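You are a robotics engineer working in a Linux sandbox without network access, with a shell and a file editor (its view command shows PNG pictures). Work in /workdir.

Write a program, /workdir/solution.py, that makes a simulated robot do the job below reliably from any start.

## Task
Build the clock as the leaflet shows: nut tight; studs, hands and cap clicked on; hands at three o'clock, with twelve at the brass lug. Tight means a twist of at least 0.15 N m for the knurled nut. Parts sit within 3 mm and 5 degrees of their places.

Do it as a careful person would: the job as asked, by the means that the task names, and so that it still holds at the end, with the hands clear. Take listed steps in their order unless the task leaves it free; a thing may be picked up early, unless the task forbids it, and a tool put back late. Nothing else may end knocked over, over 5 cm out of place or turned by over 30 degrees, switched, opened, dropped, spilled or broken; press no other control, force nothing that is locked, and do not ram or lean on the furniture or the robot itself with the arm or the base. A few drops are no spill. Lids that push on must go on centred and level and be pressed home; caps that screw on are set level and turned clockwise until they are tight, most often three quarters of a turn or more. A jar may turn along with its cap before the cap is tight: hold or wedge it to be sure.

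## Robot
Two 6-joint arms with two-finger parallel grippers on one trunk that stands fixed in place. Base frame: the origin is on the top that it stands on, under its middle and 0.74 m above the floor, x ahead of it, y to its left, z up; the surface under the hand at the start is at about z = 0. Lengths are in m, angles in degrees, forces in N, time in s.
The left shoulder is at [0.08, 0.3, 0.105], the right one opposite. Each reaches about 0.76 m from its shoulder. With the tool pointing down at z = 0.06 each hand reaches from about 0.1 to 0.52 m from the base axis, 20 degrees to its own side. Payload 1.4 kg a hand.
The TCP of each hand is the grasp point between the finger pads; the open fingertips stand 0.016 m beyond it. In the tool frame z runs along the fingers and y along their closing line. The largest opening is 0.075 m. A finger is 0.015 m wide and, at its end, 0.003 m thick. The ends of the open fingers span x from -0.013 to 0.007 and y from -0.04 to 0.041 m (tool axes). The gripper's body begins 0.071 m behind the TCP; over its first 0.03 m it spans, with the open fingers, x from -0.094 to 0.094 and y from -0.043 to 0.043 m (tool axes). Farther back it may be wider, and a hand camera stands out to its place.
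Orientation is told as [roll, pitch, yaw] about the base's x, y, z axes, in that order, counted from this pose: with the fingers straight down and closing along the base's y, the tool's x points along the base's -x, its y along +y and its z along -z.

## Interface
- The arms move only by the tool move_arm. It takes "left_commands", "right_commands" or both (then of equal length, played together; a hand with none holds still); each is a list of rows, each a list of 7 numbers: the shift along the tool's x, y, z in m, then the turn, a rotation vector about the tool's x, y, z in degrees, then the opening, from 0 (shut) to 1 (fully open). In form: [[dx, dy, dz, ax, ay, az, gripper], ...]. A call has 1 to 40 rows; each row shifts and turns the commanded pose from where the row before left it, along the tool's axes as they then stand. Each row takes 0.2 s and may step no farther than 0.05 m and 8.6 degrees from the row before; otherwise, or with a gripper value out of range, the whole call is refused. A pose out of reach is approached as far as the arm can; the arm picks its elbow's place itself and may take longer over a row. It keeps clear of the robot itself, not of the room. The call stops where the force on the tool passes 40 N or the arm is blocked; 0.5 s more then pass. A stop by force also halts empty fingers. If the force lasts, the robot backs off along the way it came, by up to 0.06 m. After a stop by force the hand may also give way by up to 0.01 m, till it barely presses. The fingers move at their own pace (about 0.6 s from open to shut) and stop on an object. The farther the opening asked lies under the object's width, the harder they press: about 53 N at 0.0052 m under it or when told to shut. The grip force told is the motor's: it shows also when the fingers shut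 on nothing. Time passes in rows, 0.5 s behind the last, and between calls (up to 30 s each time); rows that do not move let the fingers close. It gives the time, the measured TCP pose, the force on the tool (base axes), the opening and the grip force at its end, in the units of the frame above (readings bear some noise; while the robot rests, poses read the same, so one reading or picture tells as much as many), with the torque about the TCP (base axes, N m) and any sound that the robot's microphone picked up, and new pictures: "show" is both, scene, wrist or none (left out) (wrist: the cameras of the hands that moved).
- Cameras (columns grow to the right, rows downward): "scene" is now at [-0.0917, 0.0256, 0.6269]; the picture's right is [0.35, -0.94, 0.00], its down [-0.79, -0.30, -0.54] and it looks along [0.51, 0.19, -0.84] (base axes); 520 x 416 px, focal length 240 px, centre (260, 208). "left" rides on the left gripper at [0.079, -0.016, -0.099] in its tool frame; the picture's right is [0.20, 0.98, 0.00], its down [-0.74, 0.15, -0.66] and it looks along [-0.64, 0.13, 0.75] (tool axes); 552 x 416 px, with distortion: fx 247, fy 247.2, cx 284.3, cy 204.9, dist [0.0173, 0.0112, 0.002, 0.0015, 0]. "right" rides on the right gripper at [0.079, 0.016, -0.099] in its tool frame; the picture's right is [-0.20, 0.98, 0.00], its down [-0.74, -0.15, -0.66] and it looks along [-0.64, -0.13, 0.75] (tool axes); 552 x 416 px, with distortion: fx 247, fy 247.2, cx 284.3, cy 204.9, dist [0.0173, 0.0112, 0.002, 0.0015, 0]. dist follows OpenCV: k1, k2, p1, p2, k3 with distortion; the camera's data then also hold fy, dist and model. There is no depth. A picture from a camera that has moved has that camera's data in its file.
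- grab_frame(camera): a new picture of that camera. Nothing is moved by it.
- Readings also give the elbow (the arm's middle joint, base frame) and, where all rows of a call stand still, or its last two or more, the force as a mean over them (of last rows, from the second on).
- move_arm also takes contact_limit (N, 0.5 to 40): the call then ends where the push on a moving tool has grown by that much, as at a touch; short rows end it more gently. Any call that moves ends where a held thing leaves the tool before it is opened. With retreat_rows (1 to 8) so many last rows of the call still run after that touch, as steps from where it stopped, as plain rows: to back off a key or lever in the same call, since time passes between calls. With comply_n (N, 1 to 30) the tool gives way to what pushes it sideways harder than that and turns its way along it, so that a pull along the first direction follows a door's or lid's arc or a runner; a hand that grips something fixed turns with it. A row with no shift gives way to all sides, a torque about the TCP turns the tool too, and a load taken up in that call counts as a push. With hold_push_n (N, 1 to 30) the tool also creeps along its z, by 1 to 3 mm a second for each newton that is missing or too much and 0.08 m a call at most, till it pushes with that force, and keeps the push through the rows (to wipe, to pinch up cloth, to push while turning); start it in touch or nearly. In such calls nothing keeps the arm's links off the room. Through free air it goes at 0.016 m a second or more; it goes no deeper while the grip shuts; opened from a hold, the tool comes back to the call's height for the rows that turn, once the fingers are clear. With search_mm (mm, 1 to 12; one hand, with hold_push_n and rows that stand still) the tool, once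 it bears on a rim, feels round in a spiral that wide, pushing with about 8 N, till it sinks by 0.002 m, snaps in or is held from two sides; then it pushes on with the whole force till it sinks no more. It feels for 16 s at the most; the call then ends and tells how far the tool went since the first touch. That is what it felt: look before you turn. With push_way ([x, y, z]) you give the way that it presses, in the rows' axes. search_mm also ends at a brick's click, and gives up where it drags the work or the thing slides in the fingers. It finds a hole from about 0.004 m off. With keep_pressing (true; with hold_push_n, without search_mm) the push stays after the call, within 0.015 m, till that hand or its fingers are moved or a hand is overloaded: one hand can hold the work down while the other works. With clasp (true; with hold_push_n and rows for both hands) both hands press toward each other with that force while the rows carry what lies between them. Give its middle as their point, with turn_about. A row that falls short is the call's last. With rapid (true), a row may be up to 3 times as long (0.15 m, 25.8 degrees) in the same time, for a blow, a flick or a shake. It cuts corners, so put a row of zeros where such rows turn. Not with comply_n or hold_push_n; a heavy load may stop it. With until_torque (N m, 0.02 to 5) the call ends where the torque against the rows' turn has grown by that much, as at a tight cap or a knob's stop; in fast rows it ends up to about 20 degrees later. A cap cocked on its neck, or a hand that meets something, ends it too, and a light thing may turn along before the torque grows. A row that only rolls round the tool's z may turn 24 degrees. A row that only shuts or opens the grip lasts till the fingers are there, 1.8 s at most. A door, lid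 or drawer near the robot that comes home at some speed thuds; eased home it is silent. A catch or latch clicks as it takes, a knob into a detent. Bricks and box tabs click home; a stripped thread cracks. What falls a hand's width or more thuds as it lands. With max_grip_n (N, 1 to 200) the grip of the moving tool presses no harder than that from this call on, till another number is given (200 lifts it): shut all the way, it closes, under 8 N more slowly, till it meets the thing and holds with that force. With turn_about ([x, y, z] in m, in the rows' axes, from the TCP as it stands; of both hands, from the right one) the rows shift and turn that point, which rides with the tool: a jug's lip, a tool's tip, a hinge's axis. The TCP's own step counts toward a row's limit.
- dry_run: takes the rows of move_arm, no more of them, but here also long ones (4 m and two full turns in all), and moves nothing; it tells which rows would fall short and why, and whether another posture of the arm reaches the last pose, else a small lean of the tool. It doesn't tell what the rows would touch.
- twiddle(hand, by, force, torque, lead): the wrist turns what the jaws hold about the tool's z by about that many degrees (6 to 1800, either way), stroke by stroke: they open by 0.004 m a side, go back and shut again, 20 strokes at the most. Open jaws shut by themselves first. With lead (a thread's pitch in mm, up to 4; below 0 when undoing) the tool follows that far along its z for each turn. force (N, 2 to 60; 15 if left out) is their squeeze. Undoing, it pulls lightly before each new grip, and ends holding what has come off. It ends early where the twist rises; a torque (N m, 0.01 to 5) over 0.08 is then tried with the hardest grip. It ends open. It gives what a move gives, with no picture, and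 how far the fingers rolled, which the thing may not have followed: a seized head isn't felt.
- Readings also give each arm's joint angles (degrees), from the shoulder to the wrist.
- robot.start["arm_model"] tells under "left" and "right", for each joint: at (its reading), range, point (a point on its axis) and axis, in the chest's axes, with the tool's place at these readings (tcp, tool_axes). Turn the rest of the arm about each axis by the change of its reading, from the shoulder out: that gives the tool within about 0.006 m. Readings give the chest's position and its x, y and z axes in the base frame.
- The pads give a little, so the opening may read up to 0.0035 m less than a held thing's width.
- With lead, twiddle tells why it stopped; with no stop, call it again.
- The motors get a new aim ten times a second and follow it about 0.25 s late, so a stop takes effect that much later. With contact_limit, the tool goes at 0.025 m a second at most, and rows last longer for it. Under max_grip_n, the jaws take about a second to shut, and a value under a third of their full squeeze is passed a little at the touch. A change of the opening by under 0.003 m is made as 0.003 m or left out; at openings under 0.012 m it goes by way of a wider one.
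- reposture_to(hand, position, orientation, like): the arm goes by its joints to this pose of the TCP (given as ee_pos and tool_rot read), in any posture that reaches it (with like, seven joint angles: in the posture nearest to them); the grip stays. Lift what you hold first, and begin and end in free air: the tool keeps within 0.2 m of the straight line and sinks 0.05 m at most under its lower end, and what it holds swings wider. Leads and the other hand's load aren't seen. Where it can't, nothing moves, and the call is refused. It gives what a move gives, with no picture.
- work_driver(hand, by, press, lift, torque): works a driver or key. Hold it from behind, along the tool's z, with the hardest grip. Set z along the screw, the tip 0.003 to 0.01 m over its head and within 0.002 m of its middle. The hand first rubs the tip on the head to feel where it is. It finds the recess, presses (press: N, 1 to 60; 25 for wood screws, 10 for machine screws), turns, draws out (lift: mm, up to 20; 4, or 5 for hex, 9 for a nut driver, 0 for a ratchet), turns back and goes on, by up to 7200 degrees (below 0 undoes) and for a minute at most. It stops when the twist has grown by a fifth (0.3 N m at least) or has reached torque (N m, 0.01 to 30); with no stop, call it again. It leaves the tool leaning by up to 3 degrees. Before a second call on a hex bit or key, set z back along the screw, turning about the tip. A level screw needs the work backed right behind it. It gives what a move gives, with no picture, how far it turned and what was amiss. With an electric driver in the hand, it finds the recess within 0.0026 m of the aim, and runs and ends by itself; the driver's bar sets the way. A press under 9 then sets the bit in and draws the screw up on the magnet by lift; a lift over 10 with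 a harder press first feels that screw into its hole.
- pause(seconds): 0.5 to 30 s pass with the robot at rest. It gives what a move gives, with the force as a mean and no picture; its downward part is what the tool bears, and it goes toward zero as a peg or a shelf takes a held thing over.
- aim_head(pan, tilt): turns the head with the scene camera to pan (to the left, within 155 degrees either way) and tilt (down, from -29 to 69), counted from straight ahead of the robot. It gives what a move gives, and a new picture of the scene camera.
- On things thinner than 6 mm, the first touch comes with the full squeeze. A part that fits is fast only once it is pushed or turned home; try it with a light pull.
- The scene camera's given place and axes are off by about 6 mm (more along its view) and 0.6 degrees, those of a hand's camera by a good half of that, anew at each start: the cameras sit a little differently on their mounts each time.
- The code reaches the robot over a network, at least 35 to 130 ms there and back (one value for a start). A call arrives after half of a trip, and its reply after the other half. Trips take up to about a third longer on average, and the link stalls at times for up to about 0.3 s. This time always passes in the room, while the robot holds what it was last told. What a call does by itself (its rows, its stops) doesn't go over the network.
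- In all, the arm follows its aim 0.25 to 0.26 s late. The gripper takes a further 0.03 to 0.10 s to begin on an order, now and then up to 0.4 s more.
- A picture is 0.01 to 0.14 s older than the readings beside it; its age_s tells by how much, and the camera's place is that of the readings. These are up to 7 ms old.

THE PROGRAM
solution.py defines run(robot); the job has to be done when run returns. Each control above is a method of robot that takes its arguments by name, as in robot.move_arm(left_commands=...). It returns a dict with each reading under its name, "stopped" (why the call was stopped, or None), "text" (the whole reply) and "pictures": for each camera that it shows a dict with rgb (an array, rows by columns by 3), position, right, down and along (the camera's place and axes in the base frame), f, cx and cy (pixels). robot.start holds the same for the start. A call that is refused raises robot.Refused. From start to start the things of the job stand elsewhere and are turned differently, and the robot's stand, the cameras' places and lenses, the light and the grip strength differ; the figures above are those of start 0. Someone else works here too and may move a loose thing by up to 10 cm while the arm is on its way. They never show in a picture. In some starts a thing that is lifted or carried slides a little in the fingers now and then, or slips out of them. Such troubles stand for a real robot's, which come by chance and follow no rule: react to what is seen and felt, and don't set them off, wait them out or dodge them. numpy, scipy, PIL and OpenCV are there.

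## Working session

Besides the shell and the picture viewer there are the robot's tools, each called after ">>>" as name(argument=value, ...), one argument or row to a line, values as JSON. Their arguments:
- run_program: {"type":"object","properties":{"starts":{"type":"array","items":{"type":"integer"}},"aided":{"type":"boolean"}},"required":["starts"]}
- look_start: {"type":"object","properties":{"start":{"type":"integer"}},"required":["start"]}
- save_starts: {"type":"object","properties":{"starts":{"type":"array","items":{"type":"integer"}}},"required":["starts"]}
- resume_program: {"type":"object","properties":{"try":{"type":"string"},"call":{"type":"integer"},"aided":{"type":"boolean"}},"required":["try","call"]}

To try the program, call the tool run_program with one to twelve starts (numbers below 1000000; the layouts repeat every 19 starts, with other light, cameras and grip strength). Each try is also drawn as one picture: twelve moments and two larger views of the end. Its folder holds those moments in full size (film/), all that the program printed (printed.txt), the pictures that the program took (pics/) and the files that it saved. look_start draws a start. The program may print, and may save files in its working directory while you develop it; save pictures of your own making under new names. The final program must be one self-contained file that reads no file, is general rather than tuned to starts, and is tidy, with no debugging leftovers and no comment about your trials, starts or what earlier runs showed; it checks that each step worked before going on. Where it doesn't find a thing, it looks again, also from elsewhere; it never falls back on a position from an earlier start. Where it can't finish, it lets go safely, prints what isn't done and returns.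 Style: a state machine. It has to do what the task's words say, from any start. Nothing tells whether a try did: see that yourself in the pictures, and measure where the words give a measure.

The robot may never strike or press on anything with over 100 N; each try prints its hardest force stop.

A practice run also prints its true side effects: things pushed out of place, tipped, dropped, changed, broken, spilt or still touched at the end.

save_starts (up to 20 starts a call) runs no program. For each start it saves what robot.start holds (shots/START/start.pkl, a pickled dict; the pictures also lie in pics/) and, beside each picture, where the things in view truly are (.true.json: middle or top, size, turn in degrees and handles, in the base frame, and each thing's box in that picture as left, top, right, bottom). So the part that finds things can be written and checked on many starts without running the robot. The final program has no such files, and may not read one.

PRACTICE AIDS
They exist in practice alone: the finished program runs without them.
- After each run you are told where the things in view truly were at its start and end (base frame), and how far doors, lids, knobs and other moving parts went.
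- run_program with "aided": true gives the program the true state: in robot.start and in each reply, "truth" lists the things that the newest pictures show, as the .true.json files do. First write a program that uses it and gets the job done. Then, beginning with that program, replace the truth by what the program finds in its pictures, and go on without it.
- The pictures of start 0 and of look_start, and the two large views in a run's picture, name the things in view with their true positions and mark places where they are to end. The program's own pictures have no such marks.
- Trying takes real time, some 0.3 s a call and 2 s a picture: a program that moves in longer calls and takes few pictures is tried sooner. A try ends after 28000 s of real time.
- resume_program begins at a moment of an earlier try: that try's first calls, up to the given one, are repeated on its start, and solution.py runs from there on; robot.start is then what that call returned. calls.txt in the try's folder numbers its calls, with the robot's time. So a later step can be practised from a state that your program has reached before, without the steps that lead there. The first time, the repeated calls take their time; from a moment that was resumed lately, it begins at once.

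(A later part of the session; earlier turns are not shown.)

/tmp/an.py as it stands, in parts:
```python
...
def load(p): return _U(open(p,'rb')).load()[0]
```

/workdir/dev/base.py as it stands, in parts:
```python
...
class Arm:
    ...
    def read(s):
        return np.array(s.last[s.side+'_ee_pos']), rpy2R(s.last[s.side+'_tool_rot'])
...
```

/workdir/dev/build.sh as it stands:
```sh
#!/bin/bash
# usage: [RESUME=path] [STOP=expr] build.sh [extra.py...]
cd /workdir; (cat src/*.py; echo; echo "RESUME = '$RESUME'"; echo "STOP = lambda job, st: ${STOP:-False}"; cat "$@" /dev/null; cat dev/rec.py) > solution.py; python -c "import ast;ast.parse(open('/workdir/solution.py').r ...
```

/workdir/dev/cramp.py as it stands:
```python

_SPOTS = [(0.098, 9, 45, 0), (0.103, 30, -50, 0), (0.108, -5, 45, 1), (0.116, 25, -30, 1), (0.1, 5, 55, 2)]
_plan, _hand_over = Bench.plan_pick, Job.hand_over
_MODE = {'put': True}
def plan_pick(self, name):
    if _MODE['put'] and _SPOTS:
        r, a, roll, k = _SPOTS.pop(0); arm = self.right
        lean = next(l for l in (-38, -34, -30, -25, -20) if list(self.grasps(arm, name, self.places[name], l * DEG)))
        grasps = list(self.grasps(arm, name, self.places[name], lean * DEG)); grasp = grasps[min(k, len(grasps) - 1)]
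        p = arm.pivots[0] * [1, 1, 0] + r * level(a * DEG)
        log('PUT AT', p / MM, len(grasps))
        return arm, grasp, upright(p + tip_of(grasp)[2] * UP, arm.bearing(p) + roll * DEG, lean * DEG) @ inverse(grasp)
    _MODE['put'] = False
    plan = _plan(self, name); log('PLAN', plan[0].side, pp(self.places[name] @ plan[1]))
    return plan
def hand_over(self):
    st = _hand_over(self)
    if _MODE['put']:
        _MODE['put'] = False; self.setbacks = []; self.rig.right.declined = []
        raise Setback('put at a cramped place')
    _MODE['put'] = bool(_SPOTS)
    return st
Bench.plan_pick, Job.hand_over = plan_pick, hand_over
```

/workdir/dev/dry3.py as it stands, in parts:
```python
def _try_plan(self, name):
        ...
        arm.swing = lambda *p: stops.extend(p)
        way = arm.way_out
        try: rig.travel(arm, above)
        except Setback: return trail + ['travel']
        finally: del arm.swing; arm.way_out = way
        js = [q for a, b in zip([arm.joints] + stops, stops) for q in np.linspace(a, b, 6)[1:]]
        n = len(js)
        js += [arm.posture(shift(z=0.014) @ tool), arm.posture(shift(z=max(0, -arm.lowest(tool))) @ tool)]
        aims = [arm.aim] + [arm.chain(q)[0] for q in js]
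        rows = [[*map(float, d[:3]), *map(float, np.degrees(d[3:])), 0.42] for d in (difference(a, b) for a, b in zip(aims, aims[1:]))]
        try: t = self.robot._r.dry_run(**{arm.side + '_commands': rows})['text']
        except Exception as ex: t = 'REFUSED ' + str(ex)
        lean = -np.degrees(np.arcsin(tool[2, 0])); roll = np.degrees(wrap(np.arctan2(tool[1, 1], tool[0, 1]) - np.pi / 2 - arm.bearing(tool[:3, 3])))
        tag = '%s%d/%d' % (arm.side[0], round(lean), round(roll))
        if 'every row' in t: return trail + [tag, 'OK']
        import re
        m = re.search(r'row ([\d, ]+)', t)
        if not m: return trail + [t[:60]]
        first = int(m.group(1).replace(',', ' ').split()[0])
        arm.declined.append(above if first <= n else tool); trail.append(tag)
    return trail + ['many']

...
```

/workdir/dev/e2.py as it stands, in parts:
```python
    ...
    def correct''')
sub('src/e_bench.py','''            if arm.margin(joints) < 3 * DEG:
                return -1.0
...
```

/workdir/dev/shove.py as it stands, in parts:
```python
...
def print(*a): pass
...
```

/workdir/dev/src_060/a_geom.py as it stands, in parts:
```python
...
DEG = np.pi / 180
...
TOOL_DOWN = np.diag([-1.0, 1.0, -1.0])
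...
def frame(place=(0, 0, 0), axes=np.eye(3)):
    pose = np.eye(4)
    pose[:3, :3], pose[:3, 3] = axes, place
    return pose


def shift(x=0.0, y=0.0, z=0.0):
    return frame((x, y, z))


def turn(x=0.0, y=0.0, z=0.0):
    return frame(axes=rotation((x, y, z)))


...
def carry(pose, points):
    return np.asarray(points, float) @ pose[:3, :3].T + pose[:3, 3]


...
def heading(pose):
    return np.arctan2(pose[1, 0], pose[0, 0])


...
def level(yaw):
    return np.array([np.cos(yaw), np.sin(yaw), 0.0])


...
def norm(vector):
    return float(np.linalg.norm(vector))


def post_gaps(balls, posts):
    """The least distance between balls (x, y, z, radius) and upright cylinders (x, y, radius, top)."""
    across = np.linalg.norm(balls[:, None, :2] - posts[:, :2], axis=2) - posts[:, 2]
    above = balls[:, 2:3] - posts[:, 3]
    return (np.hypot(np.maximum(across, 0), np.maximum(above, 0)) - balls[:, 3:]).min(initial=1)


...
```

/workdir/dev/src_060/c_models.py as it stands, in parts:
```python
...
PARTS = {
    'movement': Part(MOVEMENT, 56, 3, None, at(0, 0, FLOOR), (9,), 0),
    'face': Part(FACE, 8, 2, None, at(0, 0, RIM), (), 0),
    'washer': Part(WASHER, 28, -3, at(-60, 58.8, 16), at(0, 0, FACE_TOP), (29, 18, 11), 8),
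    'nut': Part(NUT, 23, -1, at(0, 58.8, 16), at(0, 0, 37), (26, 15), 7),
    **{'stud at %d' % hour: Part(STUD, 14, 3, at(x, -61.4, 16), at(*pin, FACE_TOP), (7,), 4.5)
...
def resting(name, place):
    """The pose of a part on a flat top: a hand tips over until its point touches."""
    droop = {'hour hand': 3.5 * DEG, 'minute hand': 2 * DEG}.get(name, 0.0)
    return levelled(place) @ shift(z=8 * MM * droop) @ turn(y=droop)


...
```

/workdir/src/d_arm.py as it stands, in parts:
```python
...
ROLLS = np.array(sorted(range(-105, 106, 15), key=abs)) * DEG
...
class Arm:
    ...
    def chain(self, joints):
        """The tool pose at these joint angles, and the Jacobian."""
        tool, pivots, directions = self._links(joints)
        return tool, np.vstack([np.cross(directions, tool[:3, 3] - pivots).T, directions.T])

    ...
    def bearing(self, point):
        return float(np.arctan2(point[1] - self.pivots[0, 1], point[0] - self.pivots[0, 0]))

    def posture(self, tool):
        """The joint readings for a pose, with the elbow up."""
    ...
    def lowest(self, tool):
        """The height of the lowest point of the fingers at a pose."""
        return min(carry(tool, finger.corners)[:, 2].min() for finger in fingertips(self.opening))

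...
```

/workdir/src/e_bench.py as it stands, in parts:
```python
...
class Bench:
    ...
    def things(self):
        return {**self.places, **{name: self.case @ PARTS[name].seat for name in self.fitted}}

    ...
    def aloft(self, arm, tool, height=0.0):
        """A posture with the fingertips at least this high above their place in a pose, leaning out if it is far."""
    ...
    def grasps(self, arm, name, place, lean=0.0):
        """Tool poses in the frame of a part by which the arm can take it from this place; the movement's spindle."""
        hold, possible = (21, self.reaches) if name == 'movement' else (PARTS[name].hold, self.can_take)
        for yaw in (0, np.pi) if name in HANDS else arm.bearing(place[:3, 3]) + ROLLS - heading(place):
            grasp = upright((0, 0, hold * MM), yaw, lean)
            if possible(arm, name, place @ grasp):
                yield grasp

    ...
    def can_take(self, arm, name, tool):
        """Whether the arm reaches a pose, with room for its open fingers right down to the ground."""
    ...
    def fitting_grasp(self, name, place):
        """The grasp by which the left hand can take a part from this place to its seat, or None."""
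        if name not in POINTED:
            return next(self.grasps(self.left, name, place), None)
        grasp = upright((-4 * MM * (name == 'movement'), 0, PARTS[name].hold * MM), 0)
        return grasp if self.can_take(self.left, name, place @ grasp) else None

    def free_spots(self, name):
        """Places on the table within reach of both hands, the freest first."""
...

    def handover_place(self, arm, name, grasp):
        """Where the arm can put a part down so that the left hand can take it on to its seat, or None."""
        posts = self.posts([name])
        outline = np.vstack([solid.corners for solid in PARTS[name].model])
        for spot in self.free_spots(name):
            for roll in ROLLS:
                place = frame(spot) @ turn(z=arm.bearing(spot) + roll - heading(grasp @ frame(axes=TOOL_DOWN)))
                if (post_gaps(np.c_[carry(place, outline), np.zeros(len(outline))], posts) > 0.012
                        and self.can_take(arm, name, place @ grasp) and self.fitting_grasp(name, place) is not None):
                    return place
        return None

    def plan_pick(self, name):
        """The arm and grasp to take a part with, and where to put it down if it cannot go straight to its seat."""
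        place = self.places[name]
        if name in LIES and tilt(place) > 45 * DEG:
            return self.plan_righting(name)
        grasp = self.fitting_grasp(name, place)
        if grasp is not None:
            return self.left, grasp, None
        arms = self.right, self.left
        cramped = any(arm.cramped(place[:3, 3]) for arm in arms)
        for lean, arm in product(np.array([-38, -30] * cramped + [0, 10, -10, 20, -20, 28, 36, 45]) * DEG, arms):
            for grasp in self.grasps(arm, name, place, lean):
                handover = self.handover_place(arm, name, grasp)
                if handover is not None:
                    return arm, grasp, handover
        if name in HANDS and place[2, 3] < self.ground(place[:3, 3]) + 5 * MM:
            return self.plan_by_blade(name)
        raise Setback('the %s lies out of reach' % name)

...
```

```bash
cd /workdir && python - <<'EOF'
s=open('dev/cramp.py').read()
s=s.replace("[(0.098, 9, 45, 0), (0.103, 30, -50, 0), (0.108, -5, 45, 1), (0.116, 25, -30, 1), (0.1, 5, 55, 2)]","[(0.098, 9, 45, 0), (0.106, 30, -55, 0), (0.108, -5, 55, 1), (0.113, 20, -45, 1), (0.104, 5, 58, 2)]")
open('dev/cramp.py','w').write(s)
EOF
STOP="job.name=='face'" RESUME=/workdir/runs/061_start148/ck_41_PICK.pkl dev/build.sh dev/cramp.py
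```

```text
(no output)
```

>>> resume_program(
  try="061_start148",
  call=41,
  aided=true,
)

```text
start 148: the program ran to its end; ended at 343 s after 133 calls; force stops 0; side effects: none; picture: runs/067_start148/film.png
truly, at the start (base frame, m): clock movement middle [0.163, -0.226, 0.027], turned 16.0 degrees; poured clock face middle [0.283, 0.364, 0.034], turned -103.0 degrees; washer middle [0.329, -0.009, 0.018], turned -102.0 degrees; knurled nut middle [0.317, -0.068, 0.019], turned -102.0 degrees; hour hand middle [0.289, -0.008, 0.019], turned -102.0 degrees; minute hand middle [0.233, -0.081, 0.019], turned -12.0 degrees; clock case middle [0.307, 0.15, 0.021], turned -90.0 degrees; long frame rail middle [0.282, 0.505, 0.011], turned 0.0 degrees; clock leaflet middle [0.563, 0.092, 0.133], turned -81.0 degrees; short frame rail middle [0.282, 0.554, 0.011], turned 0.0 degrees; peg board middle [0.26, -0.056, 0.01], turned -102.0 degrees; long frame rail middle [0.282, 0.603, 0.011], turned 0.0 degrees; short frame rail middle [0.282, 0.652, 0.011], turned 0.0 degrees
truly, at the end (base frame, m): clock movement middle [0.164, -0.282, 0.027], turned 75.0 degrees; poured clock face middle [0.283, 0.364, 0.034], turned -103.0 degrees; washer middle [0.329, -0.009, 0.018], turned -102.0 degrees; knurled nut middle [0.317, -0.068, 0.019], turned -102.0 degrees; hour hand middle [0.289, -0.008, 0.019], turned -102.0 degrees; minute hand middle [0.233, -0.081, 0.019], turned -12.0 degrees; centre cap middle [0.305, -0.126, 0.021], turned -102.0 degrees; long frame rail middle [0.282, 0.505, 0.011], turned 0.0 degrees; short frame rail middle [0.282, 0.554, 0.011], turned 0.0 degrees; long frame rail middle [0.282, 0.603,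 0.011], turned 0.0 degrees; short frame rail middle [0.282, 0.652, 0.011], turned 0.0 degrees; peg board middle [0.26, -0.056, 0.01], turned -102.0 degrees; back board middle [0.282, 0.83, 0.016], turned -90.0 degrees; clock case middle [0.307, 0.15, 0.021], turned -90.0 degrees
Setback: put at a cramped place.
Setback: the right hand cannot reach the place.
Setback: the right hand cannot reach the place.
Setback: the movement lies out of reach.
Setback: the movement lies out of reach.
Setback: the movement lies out of reach.
Setback: the movement lies out of reach.
Setback: the movement lies out of reach.
Setback: the movement lies out of reach.
Setback: the movement lies out of reach.
Setback: the movement lies out of reach.
Setback: the movement lies out of reach.
Not fitted: movement, face, washer, nut, stud at 12, stud at 3, stud at 6, stud at 9, hour hand, minute hand, cap.
What went wrong: put at a cramped place; the right hand cannot reach the place; the movement lies out of reach.
```

```bash
cd /workdir && cp dev/final_060.py solution.py && grep  "PUT\|PLAN\|SETB\|~\|find mov\|put right\|grip right" runs/067_start148/log.txt | cut -c1-200 | head -22; ls runs/067_start148/ | grep PICK
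```

```text
[41] PUT AT [ 156.89 -284.57    0.  ] 9
[48] grip right tip [ 186.9 -284.1   21.5] F [-0.5, 0.0, 0.9] T [-0.05, -0.01, 0.04] open 8.3 29.10
[49] grip right tip [ 186.9 -284.1   21.5] F [0.6, -0.5, 0.1] T [0.0, -0.02, 0.01] open 8.3 29.30
[56] put right tip [ 156.5 -285.3   23.2] F [0.0, 1.0, 3.1] T [0.01, -0.04, -0.02] open 8.6 29.80
[59] SETBACK movement put at a cramped place
[67] find movement 0.74 [ 157.6 -287.8    0.1] [  0.   0. 165.] T<[ 164. -282.   27.] 75.0 0 [ 0. 53.]>
[67] PLAN right [ 156.7 -280.4   34.1] [180.  -30.  -82.9]
[68]   ~ move_arm right hand out of reach, approached as far as the arm can: row 13 (row 13: the arm would meet the robot's body; short by 0.001 m and 4.0 degrees)
[68] SETBACK movement the right hand cannot reach the place
[76] find movement 0.25 [254.5 332.4   0. ] [   0.    0. -130.] T<[ 164. -282.   27.] 75.0 0 [ 0. 53.]>
[79] find movement 0.77 [ 157.5 -287.6    0.2] [  0.   0. 165.] T<[ 164. -282.   27.] 75.0 0 [ 0. 53.]>
[79] PLAN right [ 157.5 -287.6   36.2] [180.    0.  112.2]
[80]   ~ move_arm right hand out of reach, approached as far as the arm can: row 13 (row 13: the arm would meet the robot's body; short by 0.005 m and 8.0 degrees)
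[80] SETBACK movement the right hand cannot reach the place
[88] find movement 0.73 [ 157.5 -287.8    0.2] [  0.    0.  165.1] T<[ 164. -282.   27.] 75.0 0 [ 0. 53.]>
[88] SETBACK movement the movement lies out of reach
[96] find movement 0.26 [259.2 329.6  -0. ] [   0.     0.  -124.2] T<[ 164. -282.   27.] 75.0 0 [ 0. 53.]>
[99] find movement 0.74 [ 157.5 -287.9    0.1] [  0.    0.  165.1] T<[ 164. -282.   27.] 75.0 0 [ 0. 53.]>
[99] SETBACK movement the movement lies out of reach
[107] find movement 0.25 [256.6 329.2   0. ] [  0.    0.  153.1] T<[ 164. -282.   27.] 75.0 0 [ 0. 53.]>
[110] find movement 0.74 [ 157.4 -287.9    0.2] [  0.   0. 165.] T<[ 164. -282.   27.] 75.0 0 [ 0. 53.]>
[110] SETBACK movement the movement lies out of reach
ck_110_PICK.pkl
ck_118_PICK.pkl
ck_129_PICK.pkl
ck_140_PICK.pkl
ck_148_PICK.pkl
ck_159_PICK.pkl
ck_170_PICK.pkl
ck_41_PICK.pkl
ck_67_PICK.pkl
ck_79_PICK.pkl
ck_88_PICK.pkl
ck_99_PICK.pkl
```

```bash
cd /workdir && python - <<'EOF'
def sub(p,old,new):
    s=open(p).read(); assert s.count(old)==1,(p,old,s.count(old)); open(p,'w').write(s.replace(old,new))
sub('src/e_bench.py','''    def handover_place(self, arm, name, grasp):
        """Where the arm can put a part down so that the left hand can take it on to its seat, or None."""
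        posts = self.posts([name])
        outline = np.vstack([solid.corners for solid in PARTS[name].model])
        for spot in self.free_spots(name):
            for roll in ROLLS:
                place = frame(spot) @ turn(z=arm.bearing(spot) + roll - heading(grasp @ frame(axes=TOOL_DOWN)))
                if (post_gaps(np.c_[carry(place, outline), np.zeros(len(outline))], posts) > 0.012
                        and self.can_take(arm, name, place @ grasp) and self.fitting_grasp(name, place) is not None):
                    return place
        return None
''','''    def can_put(self, arm, name, place, grasp):
        """Whether the arm can put a part down at a place on the table, clear of the other things."""
        outline = carry(place, np.vstack([solid.corners for solid in PARTS[name].model]))
        return (post_gaps(np.c_[outline, np.zeros(len(outline))], self.posts([name])) > 0.012
                and self.can_take(arm, name, place @ grasp))

    def handover_place(self, arm, name, grasp):
        """Where the arm can put a part down so that the left hand can take it on to its seat, or None."""
        for spot, roll in product(self.free_spots(name), ROLLS):
            place = frame(spot) @ turn(z=arm.bearing(spot) + roll - heading(grasp @ frame(axes=TOOL_DOWN)))
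            if self.can_put(arm, name, place, grasp) and self.fitting_grasp(name, place) is not None:
                return place
        return None

    def roomier_place(self, arm, name, grasp):
        """Where the arm can put a part down, turned as it lies, farther from its shoulder; or None."""
        place = self.places[name]
        for far, aside in product((0.16, 0.145, 0.19), ROLLS[:7]):
            spot = arm.pivots[0] * [1, 1, 0] + far * level(arm.bearing(place[:3, 3]) + aside)
            roomier = frame(spot) @ turn(z=heading(place))
            if abs(spot[1]) < 0.34 and spot[0] > 0.14 and self.can_put(arm, name, roomier, grasp):
                return roomier
        return None
''')
sub('src/e_bench.py','''        grasp = self.fitting_grasp(name, place)
        if grasp is not None:
            return self.left, grasp, None
        arms = self.right, self.left
        cramped = any(arm.cramped(place[:3, 3]) for arm in arms)
        for lean, arm in product(np.array([-38, -30] * cramped + [0, 10, -10, 20, -20, 28, 36, 45]) * DEG, arms):
''','''        for lean, arm in product(np.array([-38, -30]) * DEG, (self.right, self.left)):
            for grasp in self.grasps(arm, name, place, lean) if arm.cramped(place[:3, 3]) else ():
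                roomier = self.roomier_place(arm, name, grasp)
                if roomier is not None:
                    return arm, grasp, roomier
        grasp = self.fitting_grasp(name, place)
        if grasp is not None:
            return self.left, grasp, None
        for lean, arm in product(np.array([0, 10, -10, 20, -20, 28, 36, 45]) * DEG, (self.right, self.left)):
''')
s=open('dev/dry3.py').read()
s=s.replace("        aims = [arm.aim] + [arm.chain(q)[0] for q in js]\n        rows = [[*map(float, d[:3]), *map(float, np.degrees(d[3:])), 0.42]","        if handover is not None and norm((handover - place)[:2, 3]) < 0.2:\n            put = handover @ grasp; js += [rig.aloft(arm, tool, 0.07), rig.aloft(arm, put, 0.07), arm.posture(shift(z=max(0, -arm.lowest(put))) @ put)]\n        js = [q for q in js if q is not None]\n        aims = [arm.aim] + [arm.chain(q)[0] for q in js]\n        rows = [[*map(float, d[:3]), *map(float, np.degrees(d[3:])), 0.42]")
s=s.replace("        if 'every row' in t: return trail + [tag, 'OK']","""        if 'every row' in t:
            if handover is not None:
                rig.places[name] = resting(name, handover)
                try: rig.plan_pick(name)
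                except Setback: return trail + [tag, 'stuck']
                finally: rig.places[name] = place
            return trail + [tag, 'OK']""")
open('dev/dry3.py','w').write(s)
EOF
RESUME=/workdir/runs/061_start148/ck_41_PICK.pkl dev/build.sh dev/dry3.py
```

```text
(no output)
```

>>> resume_program(
  try="061_start148",
  call=41,
)

```text
start 148: the program ran to its end; ended at 255 s after 331 calls; force stops 0; side effects: none; picture: runs/068_start148/film.png
truly, at the start (base frame, m): clock movement middle [0.163, -0.226, 0.027], turned 16.0 degrees; poured clock face middle [0.283, 0.364, 0.034], turned -103.0 degrees; washer middle [0.329, -0.009, 0.018], turned -102.0 degrees; knurled nut middle [0.317, -0.068, 0.019], turned -102.0 degrees; hour hand middle [0.289, -0.008, 0.019], turned -102.0 degrees; minute hand middle [0.233, -0.081, 0.019], turned -12.0 degrees; clock case middle [0.307, 0.15, 0.021], turned -90.0 degrees; long frame rail middle [0.282, 0.505, 0.011], turned 0.0 degrees; clock leaflet middle [0.563, 0.092, 0.133], turned -81.0 degrees; short frame rail middle [0.282, 0.554, 0.011], turned 0.0 degrees; peg board middle [0.26, -0.056, 0.01], turned -102.0 degrees; long frame rail middle [0.282, 0.603, 0.011], turned 0.0 degrees; short frame rail middle [0.282, 0.652, 0.011], turned 0.0 degrees
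truly, at the end (base frame, m): clock movement middle [0.193, -0.28, 0.027], turned 15.0 degrees; poured clock face middle [0.283, 0.364, 0.034], turned -103.0 degrees; washer middle [0.329, -0.009, 0.018], turned -102.0 degrees; knurled nut middle [0.317, -0.068, 0.019], turned -102.0 degrees; hour hand middle [0.289, -0.008, 0.019], turned -102.0 degrees; minute hand middle [0.233, -0.081, 0.019], turned -12.0 degrees; centre cap middle [0.305, -0.126, 0.021], turned -102.0 degrees; long frame rail middle [0.282, 0.505, 0.011], turned 0.0 degrees; short frame rail middle [0.282, 0.554, 0.011], turned 0.0 degrees; long frame rail middle [0.282, 0.603, 0.011], turned 0.0 degrees; short frame rail middle [0.282, 0.652, 0.011], turned 0.0 degrees; peg board middle [0.26, -0.056, 0.01], turned -102.0 degrees; back board middle [0.282, 0.83, 0.016], turned -90.0 degrees; clock case middle [0.307, 0.15, 0.021], turned -90.0 degrees
Not fitted: movement, face, washer, nut, stud at 12, stud at 3, stud at 6, stud at 9, hour hand, minute hand, cap.
What went wrong: the movement is not to be found.
```

```bash
cd /workdir && cp dev/final_060.py solution.py && cat > /tmp/p4.py <<'EOF'
import pickle,collections,sys
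o=pickle.load(open('runs/%s/dry.pkl'%sys.argv[1],'rb'))
c=collections.defaultdict(lambda:[0]*4)
for name,side,r,a,(p,v) in o:
    c[name][0]+=1; c[name][1]+=p[-1]=='OK'; c[name][2]+=len(p)-2 if p[-1]=='OK' else 0; c[name][3]+=v[-1]=='OK'
for k,v in c.items(): print(k,'n, plan ok, extra tries, view ok',v)
for name,side,r,a,(p,v) in sorted(o,key=lambda x:(x[0],x[2])):
    if name in('movement','stud at 3','nut') and (p[-1]!='OK' or len(p)>2): print(name[:4],side[0],'%.0f %.0f'%(r*1000,a),' '.join(p))
EOF
python /tmp/p4.py 068_start148
```

```text
movement n, plan ok, extra tries, view ok [50, 48, 0, 48]
stud at 3 n, plan ok, extra tries, view ok [20, 11, 0, 20]
nut n, plan ok, extra tries, view ok [12, 7, 1, 11]
washer n, plan ok, extra tries, view ok [12, 6, 1, 11]
hour hand n, plan ok, extra tries, view ok [20, 8, 2, 19]
minute hand n, plan ok, extra tries, view ok [20, 7, 0, 19]
move r 91 18 none
move r 93 0 r-38/70 none
nut r 96 -2 r-10/74 none
nut l 99 -30 l-30/-86 l-30/86 none
nut l 101 11 l-30/86 l-10/-74 none
nut l 116 -44 l-30/-57 l-30/86 l-30/-101 l0/60 l10/-61 l20/93 many
nut l 118 -20 l-30/-72 l-30/101 l0/60 l10/-61 l-10/-104 none
nut l 130 -34 l0/-60 l0/60 OK
stud r 90 33 none
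stud l 97 -29 l-10/-74 none
stud l 99 2 l-30/-86 l-30/86 none
stud l 100 -34 l-38/-85 l-38/85 none
stud l 108 -44 l-38/-56 l-38/85 l-38/-100 l0/-75 l0/75 none
stud l 111 -9 l-38/-85 l-38/85 l0/-60 l0/60 none
stud l 117 -15 l-38/-85 l-38/101 l0/-60 l0/60 none
stud l 119 -36 l-38/-56 l-38/86 l-38/-101 l0/-60 l0/60 l0/-105 many
stud l 120 -45 l-38/-42 l-38/86 l-38/-101 l0/-60 l0/60 l0/-105 many
```

```bash
cd /workdir && python - <<'EOF'
def sub(p,old,new):
    s=open(p).read(); assert s.count(old)==1,(p,old,s.count(old)); open(p,'w').write(s.replace(old,new))
sub('src/e_bench.py','''                return roomier
        return None
''','''                return roomier
        return self.handover_place(arm, name, grasp)
''')
sub('src/e_bench.py','"""Where the arm can put a part down, turned as it lies, farther from its shoulder; or None."""','"""Where the arm can put a part down farther from its shoulder, close by if it can; or None."""')
sub('dev/cramp.py',"[(0.098, 9, 45, 0), (0.106, 30, -55, 0), (0.108, -5, 55, 1), (0.113, 20, -45, 1), (0.104, 5, 58, 2)]","[(0.098, 9, 45, 0), (0.101, 30, -50, 0), (0.108, -5, 45, 3), (0.113, 20, -30, 5), (0.097, 5, 55, 2)]")
EOF
STOP="job.name=='face'" RESUME=/workdir/runs/061_start148/ck_41_PICK.pkl dev/build.sh dev/cramp.py
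```

```text
(no output)
```

>>> resume_program(
  try="061_start148",
  call=41,
  aided=true,
)

```text
start 148: the program ran to its end; ended at 515 s after 308 calls; force stops 0; side effects: none; picture: runs/069_start148/film.png
truly, at the start (base frame, m): clock movement middle [0.163, -0.226, 0.027], turned 16.0 degrees; poured clock face middle [0.283, 0.364, 0.034], turned -103.0 degrees; washer middle [0.329, -0.009, 0.018], turned -102.0 degrees; knurled nut middle [0.317, -0.068, 0.019], turned -102.0 degrees; hour hand middle [0.289, -0.008, 0.019], turned -102.0 degrees; minute hand middle [0.233, -0.081, 0.019], turned -12.0 degrees; clock case middle [0.307, 0.15, 0.021], turned -90.0 degrees; long frame rail middle [0.282, 0.505, 0.011], turned 0.0 degrees; clock leaflet middle [0.563, 0.092, 0.133], turned -81.0 degrees; short frame rail middle [0.282, 0.554, 0.011], turned 0.0 degrees; peg board middle [0.26, -0.056, 0.01], turned -102.0 degrees; long frame rail middle [0.282, 0.603, 0.011], turned 0.0 degrees; short frame rail middle [0.282, 0.652, 0.011], turned 0.0 degrees
truly, at the end (base frame, m): clock movement middle [0.283, 0.15, 0.037], turned -90.0 degrees; poured clock face middle [0.283, 0.364, 0.034], turned -103.0 degrees; washer middle [0.329, -0.009, 0.018], turned -102.0 degrees; knurled nut middle [0.317, -0.068, 0.019], turned -102.0 degrees; hour hand middle [0.289, -0.008, 0.019], turned -102.0 degrees; minute hand middle [0.233, -0.081, 0.019], turned -12.0 degrees; centre cap middle [0.305, -0.126, 0.021], turned -102.0 degrees; clock case middle [0.307, 0.15, 0.021], turned -90.0 degrees; peg board middle [0.26, -0.056, 0.01], turned -102.0 degrees; clock leaflet middle [0.563, 0.092, 0.133], turned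 -81.0 degrees; long frame rail middle [0.282, 0.505, 0.011], turned 0.0 degrees; short frame rail middle [0.282, 0.554, 0.011], turned 0.0 degrees
Setback: put at a cramped place.
Setback: put at a cramped place.
Setback: put at a cramped place.
Setback: put at a cramped place.
Setback: put at a cramped place.
```

```bash
cd /workdir && grep  "PLAN\|~\|put right\|grip right" runs/069_start148/log.txt | awk '/grip/{if(n++%2==0)next}1' | cut -c1-130 | head -42; python dev/final.py; cp solution.py dev/final_070.py; rm -rf dev/src_070; cp -r src dev/src_070; diff dev/final_060.py solution.py
```

```text
[49] grip right tip [ 187.  -283.9   21.6] F [0.3, -0.6, 0.2] T [0.0, 0.01, 0.0] open 8.3 29.40
[56] put right tip [ 156.7 -285.1   22.7] F [0.0, 0.4, 3.5] T [0.0, -0.11, 0.02] open 8.3 29.90
[67] PLAN right [ 161.4 -280.1   33. ] [-180.   -38.  -113.4]
[80] grip right tip [ 157.6 -288.1   22. ] F [0.0, -0.1, 1.3] T [-0.04, -0.02, -0.01] open 8.6 14.20
[88] put right tip [ 219.5 -280.6   20.5] F [-0.5, 0.1, 2.3] T [0.02, -0.01, 0.0] open 8.6 13.70
[99] grip right tip [ 220.1 -283.9   20.4] F [-0.2, -0.5, 1.4] T [-0.01, -0.01, -0.04] open 8.6 21.10
[106] put right tip [ 145.8 -249.2   21.4] F [0.0, 0.0, 3.0] T [-0.07, -0.06, -0.02] open 8.6 20.60
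[117] PLAN right [ 158.3 -251.3   33.3] [-180.   -38.   164.8]
[125] grip right tip [ 146.5 -251.1   21.5] F [-0.2, -0.3, -0.1] T [-0.02, -0.02, 0.03] open 8.6 14.50
[132] put right tip [ 199.9 -220.4   19.7] F [-1.5, 0.1, 2.9] T [-0.07, -0.02, 0.03] open 8.6 14.60
[144] grip right tip [ 198.6 -222.3   20.8] F [0.1, 0.6, -0.5] T [-0.02, -0.01, -0.01] open 9.0 9.10
[150] put right tip [ 167.4 -308.2   22.4] F [0.8, 0.2, 2.6] T [0.03, -0.02, -0.01] open 8.6 9.10
[164] PLAN right [ 178.8 -314.7   32.8] [180. -38. 159.]
[172] grip right tip [ 164.6 -312.1   20.7] F [0.3, -0.2, 0.4] T [-0.03, -0.02, -0.01] open 8.6 30.90
[181] put right tip [ 205.9 -235.7   19.1] F [0.7, 0.6, 3.1] T [-0.1, -0.04, 0.0] open 8.3 30.40
[197] grip right tip [ 209.1 -232.6   22.9] F [1.0, 0.5, 2.5] T [0.07, -0.12, -0.01] open 8.3 35.80
[206] put right tip [ 167.8 -261.4   20.9] F [0.1, 0.6, 4.3] T [-0.08, 0.01, 0.02] open 8.3 34.90
[217] PLAN right [ 177.3 -257.6   33.1] [ 180.   -38.  -160.2]
[225] grip right tip [ 167.7 -261.2   21.4] F [-0.3, -0.2, 0.8] T [-0.03, -0.01, 0.0] open 8.6 22.80
[233] put right tip [ 201.7 -324.7   21. ] F [-0.5, -0.9, 3.0] T [-0.04, -0.08, 0.01] open 8.6 23.30
[245] grip right tip [ 202.4 -325.6   21.1] F [0.2, -0.6, -0.1] T [0.01, -0.03, 0.01] open 8.6 8.90
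[252] put right tip [ 154.7 -292.8   21.5] F [0.1, 0.5, 3.2] T [0.05, -0.01, -0.02] open 8.6 8.90
[266] PLAN right [ 160.1 -288.2   33.7] [-180.   -38.  -117.9]
[276] grip right tip [ 155.9 -295.3   22.2] F [0.1, 0.8, 0.4] T [0.03, -0.01, -0.01] open 8.3 34.00
[284] put right tip [ 219.8 -294.5   20.6] F [-1.1, 0.4, 1.4] T [0.03, -0.12, 0.02] open 8.3 33.70
[287] PLAN right [ 220. -294.   36.] [-180.     0.   152.1]
[295] grip right tip [ 219.8 -297.8   19.9] F [-1.3, 0.2, -0.1] T [0.01, 0.0, 0.02] open 8.6 12.30
[304] put right tip [145.2 106.   21.3] F [0.5, 1.5, 3.3] T [-0.04, 0.1, -0.03] open 8.6 12.00
[307] PLAN left [148.9 104.3  18. ] [180.    0.  -10.5]
once: []
2100 lines
623a624
>     BODY_EDGE = np.linspace((-94, -43, -71), (-94, 43, -71), 7) * MM
721a723,726
>     def cramped(self, point):
>         """Whether a point is so close to the shoulder that the hand has to lean away from it."""
>         return norm((point - self.pivots[0])[:2]) < 0.12
> 
1079a1085,1087
>         lean = 0.0
>         if arm.cramped(point):
>             point, lean = point + 0.045 * level(arm.bearing(point)), -30 * DEG
1082c1090
<             tool = upright((*(point[:2] - (back + short) * level(yaw)[:2]), height), yaw)
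---
>             tool = upright((*(point[:2] - (back + short) * level(yaw)[:2]), height), yaw, lean)
1110c1118,1120
<         return self.ease(arm, [tool, shift(z=0.03) @ tool], [name]) > 1
---
>         """Whether the arm can bring a part down to a pose, with the edge of the gripper's body clear of things."""
>         edge = np.c_[carry(tool, Arm.BODY_EDGE), np.zeros(len(Arm.BODY_EDGE))]
>         return post_gaps(edge, self.posts([name])) > 0.01 and self.ease(arm, [tool, shift(z=0.03) @ tool], [name]) > 1
1140a1151,1156
>     def can_put(self, arm, name, place, grasp):
>         """Whether the arm can put a part down at a place on the table, clear of the other things."""
>         outline = carry(place, np.vstack([solid.corners for solid in PARTS[name].model]))
>         return (post_gaps(np.c_[outline, np.zeros(len(outline))], self.posts([name])) > 0.012
>                 and self.can_take(arm, name, place @ grasp))
> 
1143,1150c1159,1162
<         posts = self.posts([name])
<         outline = np.vstack([solid.corners for solid in PARTS[name].model])
<         for spot in self.free_spots(name):
<             for roll in ROLLS:
<                 place = frame(spot) @ turn(z=arm.bearing(spot) + roll - heading(grasp @ frame(axes=TOOL_DOWN)))
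<                 if (post_gaps(np.c_[carry(place, outline), np.zeros(len(outline))], posts) > 0.012
<                         and self.can_take(arm, name, place @ grasp) and self.fitting_grasp(name, place) is not None):
<                     return place
---
>         for spot, roll in product(self.free_spots(name), ROLLS):
>             place = frame(spot) @ turn(z=arm.bearing(spot) + roll - heading(grasp @ frame(axes=TOOL_DOWN)))
>             if self.can_put(arm, name, place, grasp) and self.fitting_grasp(name, place) is not None:
>                 return place
1152a1165,1174
>     def roomier_place(self, arm, name, grasp):
>         """Where the arm can put a part down farther from its shoulder, close by if it can; or None."""
>         place = self.places[name]
>         for far, aside in product((0.16, 0.145, 0.19), ROLLS[:7]):
>             spot = arm.pivots[0] * [1, 1, 0] + far * level(arm.bearing(place[:3, 3]) + aside)
>             roomier = frame(spot) @ turn(z=heading(place))
>             if abs(spot[1]) < 0.34 and spot[0] > 0.14 and self.can_put(arm, name, roomier, grasp):
>                 return roomier
>         return self.handover_place(arm, name, grasp)
> 
1157a1180,1184
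>         for lean, arm in product(np.array([-38, -30]) * DEG, (self.right, self.left)):
>             for grasp in self.grasps(arm, name, place, lean) if arm.cramped(place[:3, 3]) else ():
>                 roomier = self.roomier_place(arm, name, grasp)
>                 if roomier is not None:
>                     return arm, grasp, roomier
```

```bash
cd /workdir && python - <<'EOF'
def sub(p,old,new):
    s=open(p).read(); assert s.count(old)==1,(p,old,s.count(old)); open(p,'w').write(s.replace(old,new))
sub('src/e_bench.py','''        for lean, arm in product(np.array([-38, -30]) * DEG, (self.right, self.left)):
            for grasp in self.grasps(arm, name, place, lean) if arm.cramped(place[:3, 3]) else ():
''','''        cramped = [arm for arm in (self.right, self.left) if arm.cramped(place[:3, 3])]
        for arm, lean in product(cramped, np.array([-38, -30]) * DEG):
            for grasp in self.grasps(arm, name, place, lean):
''')
EOF
python dev/final.py; cp solution.py dev/final_070.py; rm -rf dev/src_070; cp -r src dev/src_070; python -c "
import ast;ast.parse(open('solution.py').read())"; grep -n "log(\|pickle\|open(\|truth" solution.py | head
```

```text
once: []
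2101 lines
130:        tint = np.log(pixels[:, [0, 2]] / pixels[:, [1]])
196:    lighter = np.clip(np.log(inner.sum() / outer.sum()), -1, 1)
500:    red, blue, light = np.log(rgb[..., 0] / rgb[..., 1]), np.log(rgb[..., 2] / rgb[..., 1]), rgb.mean(2)
```

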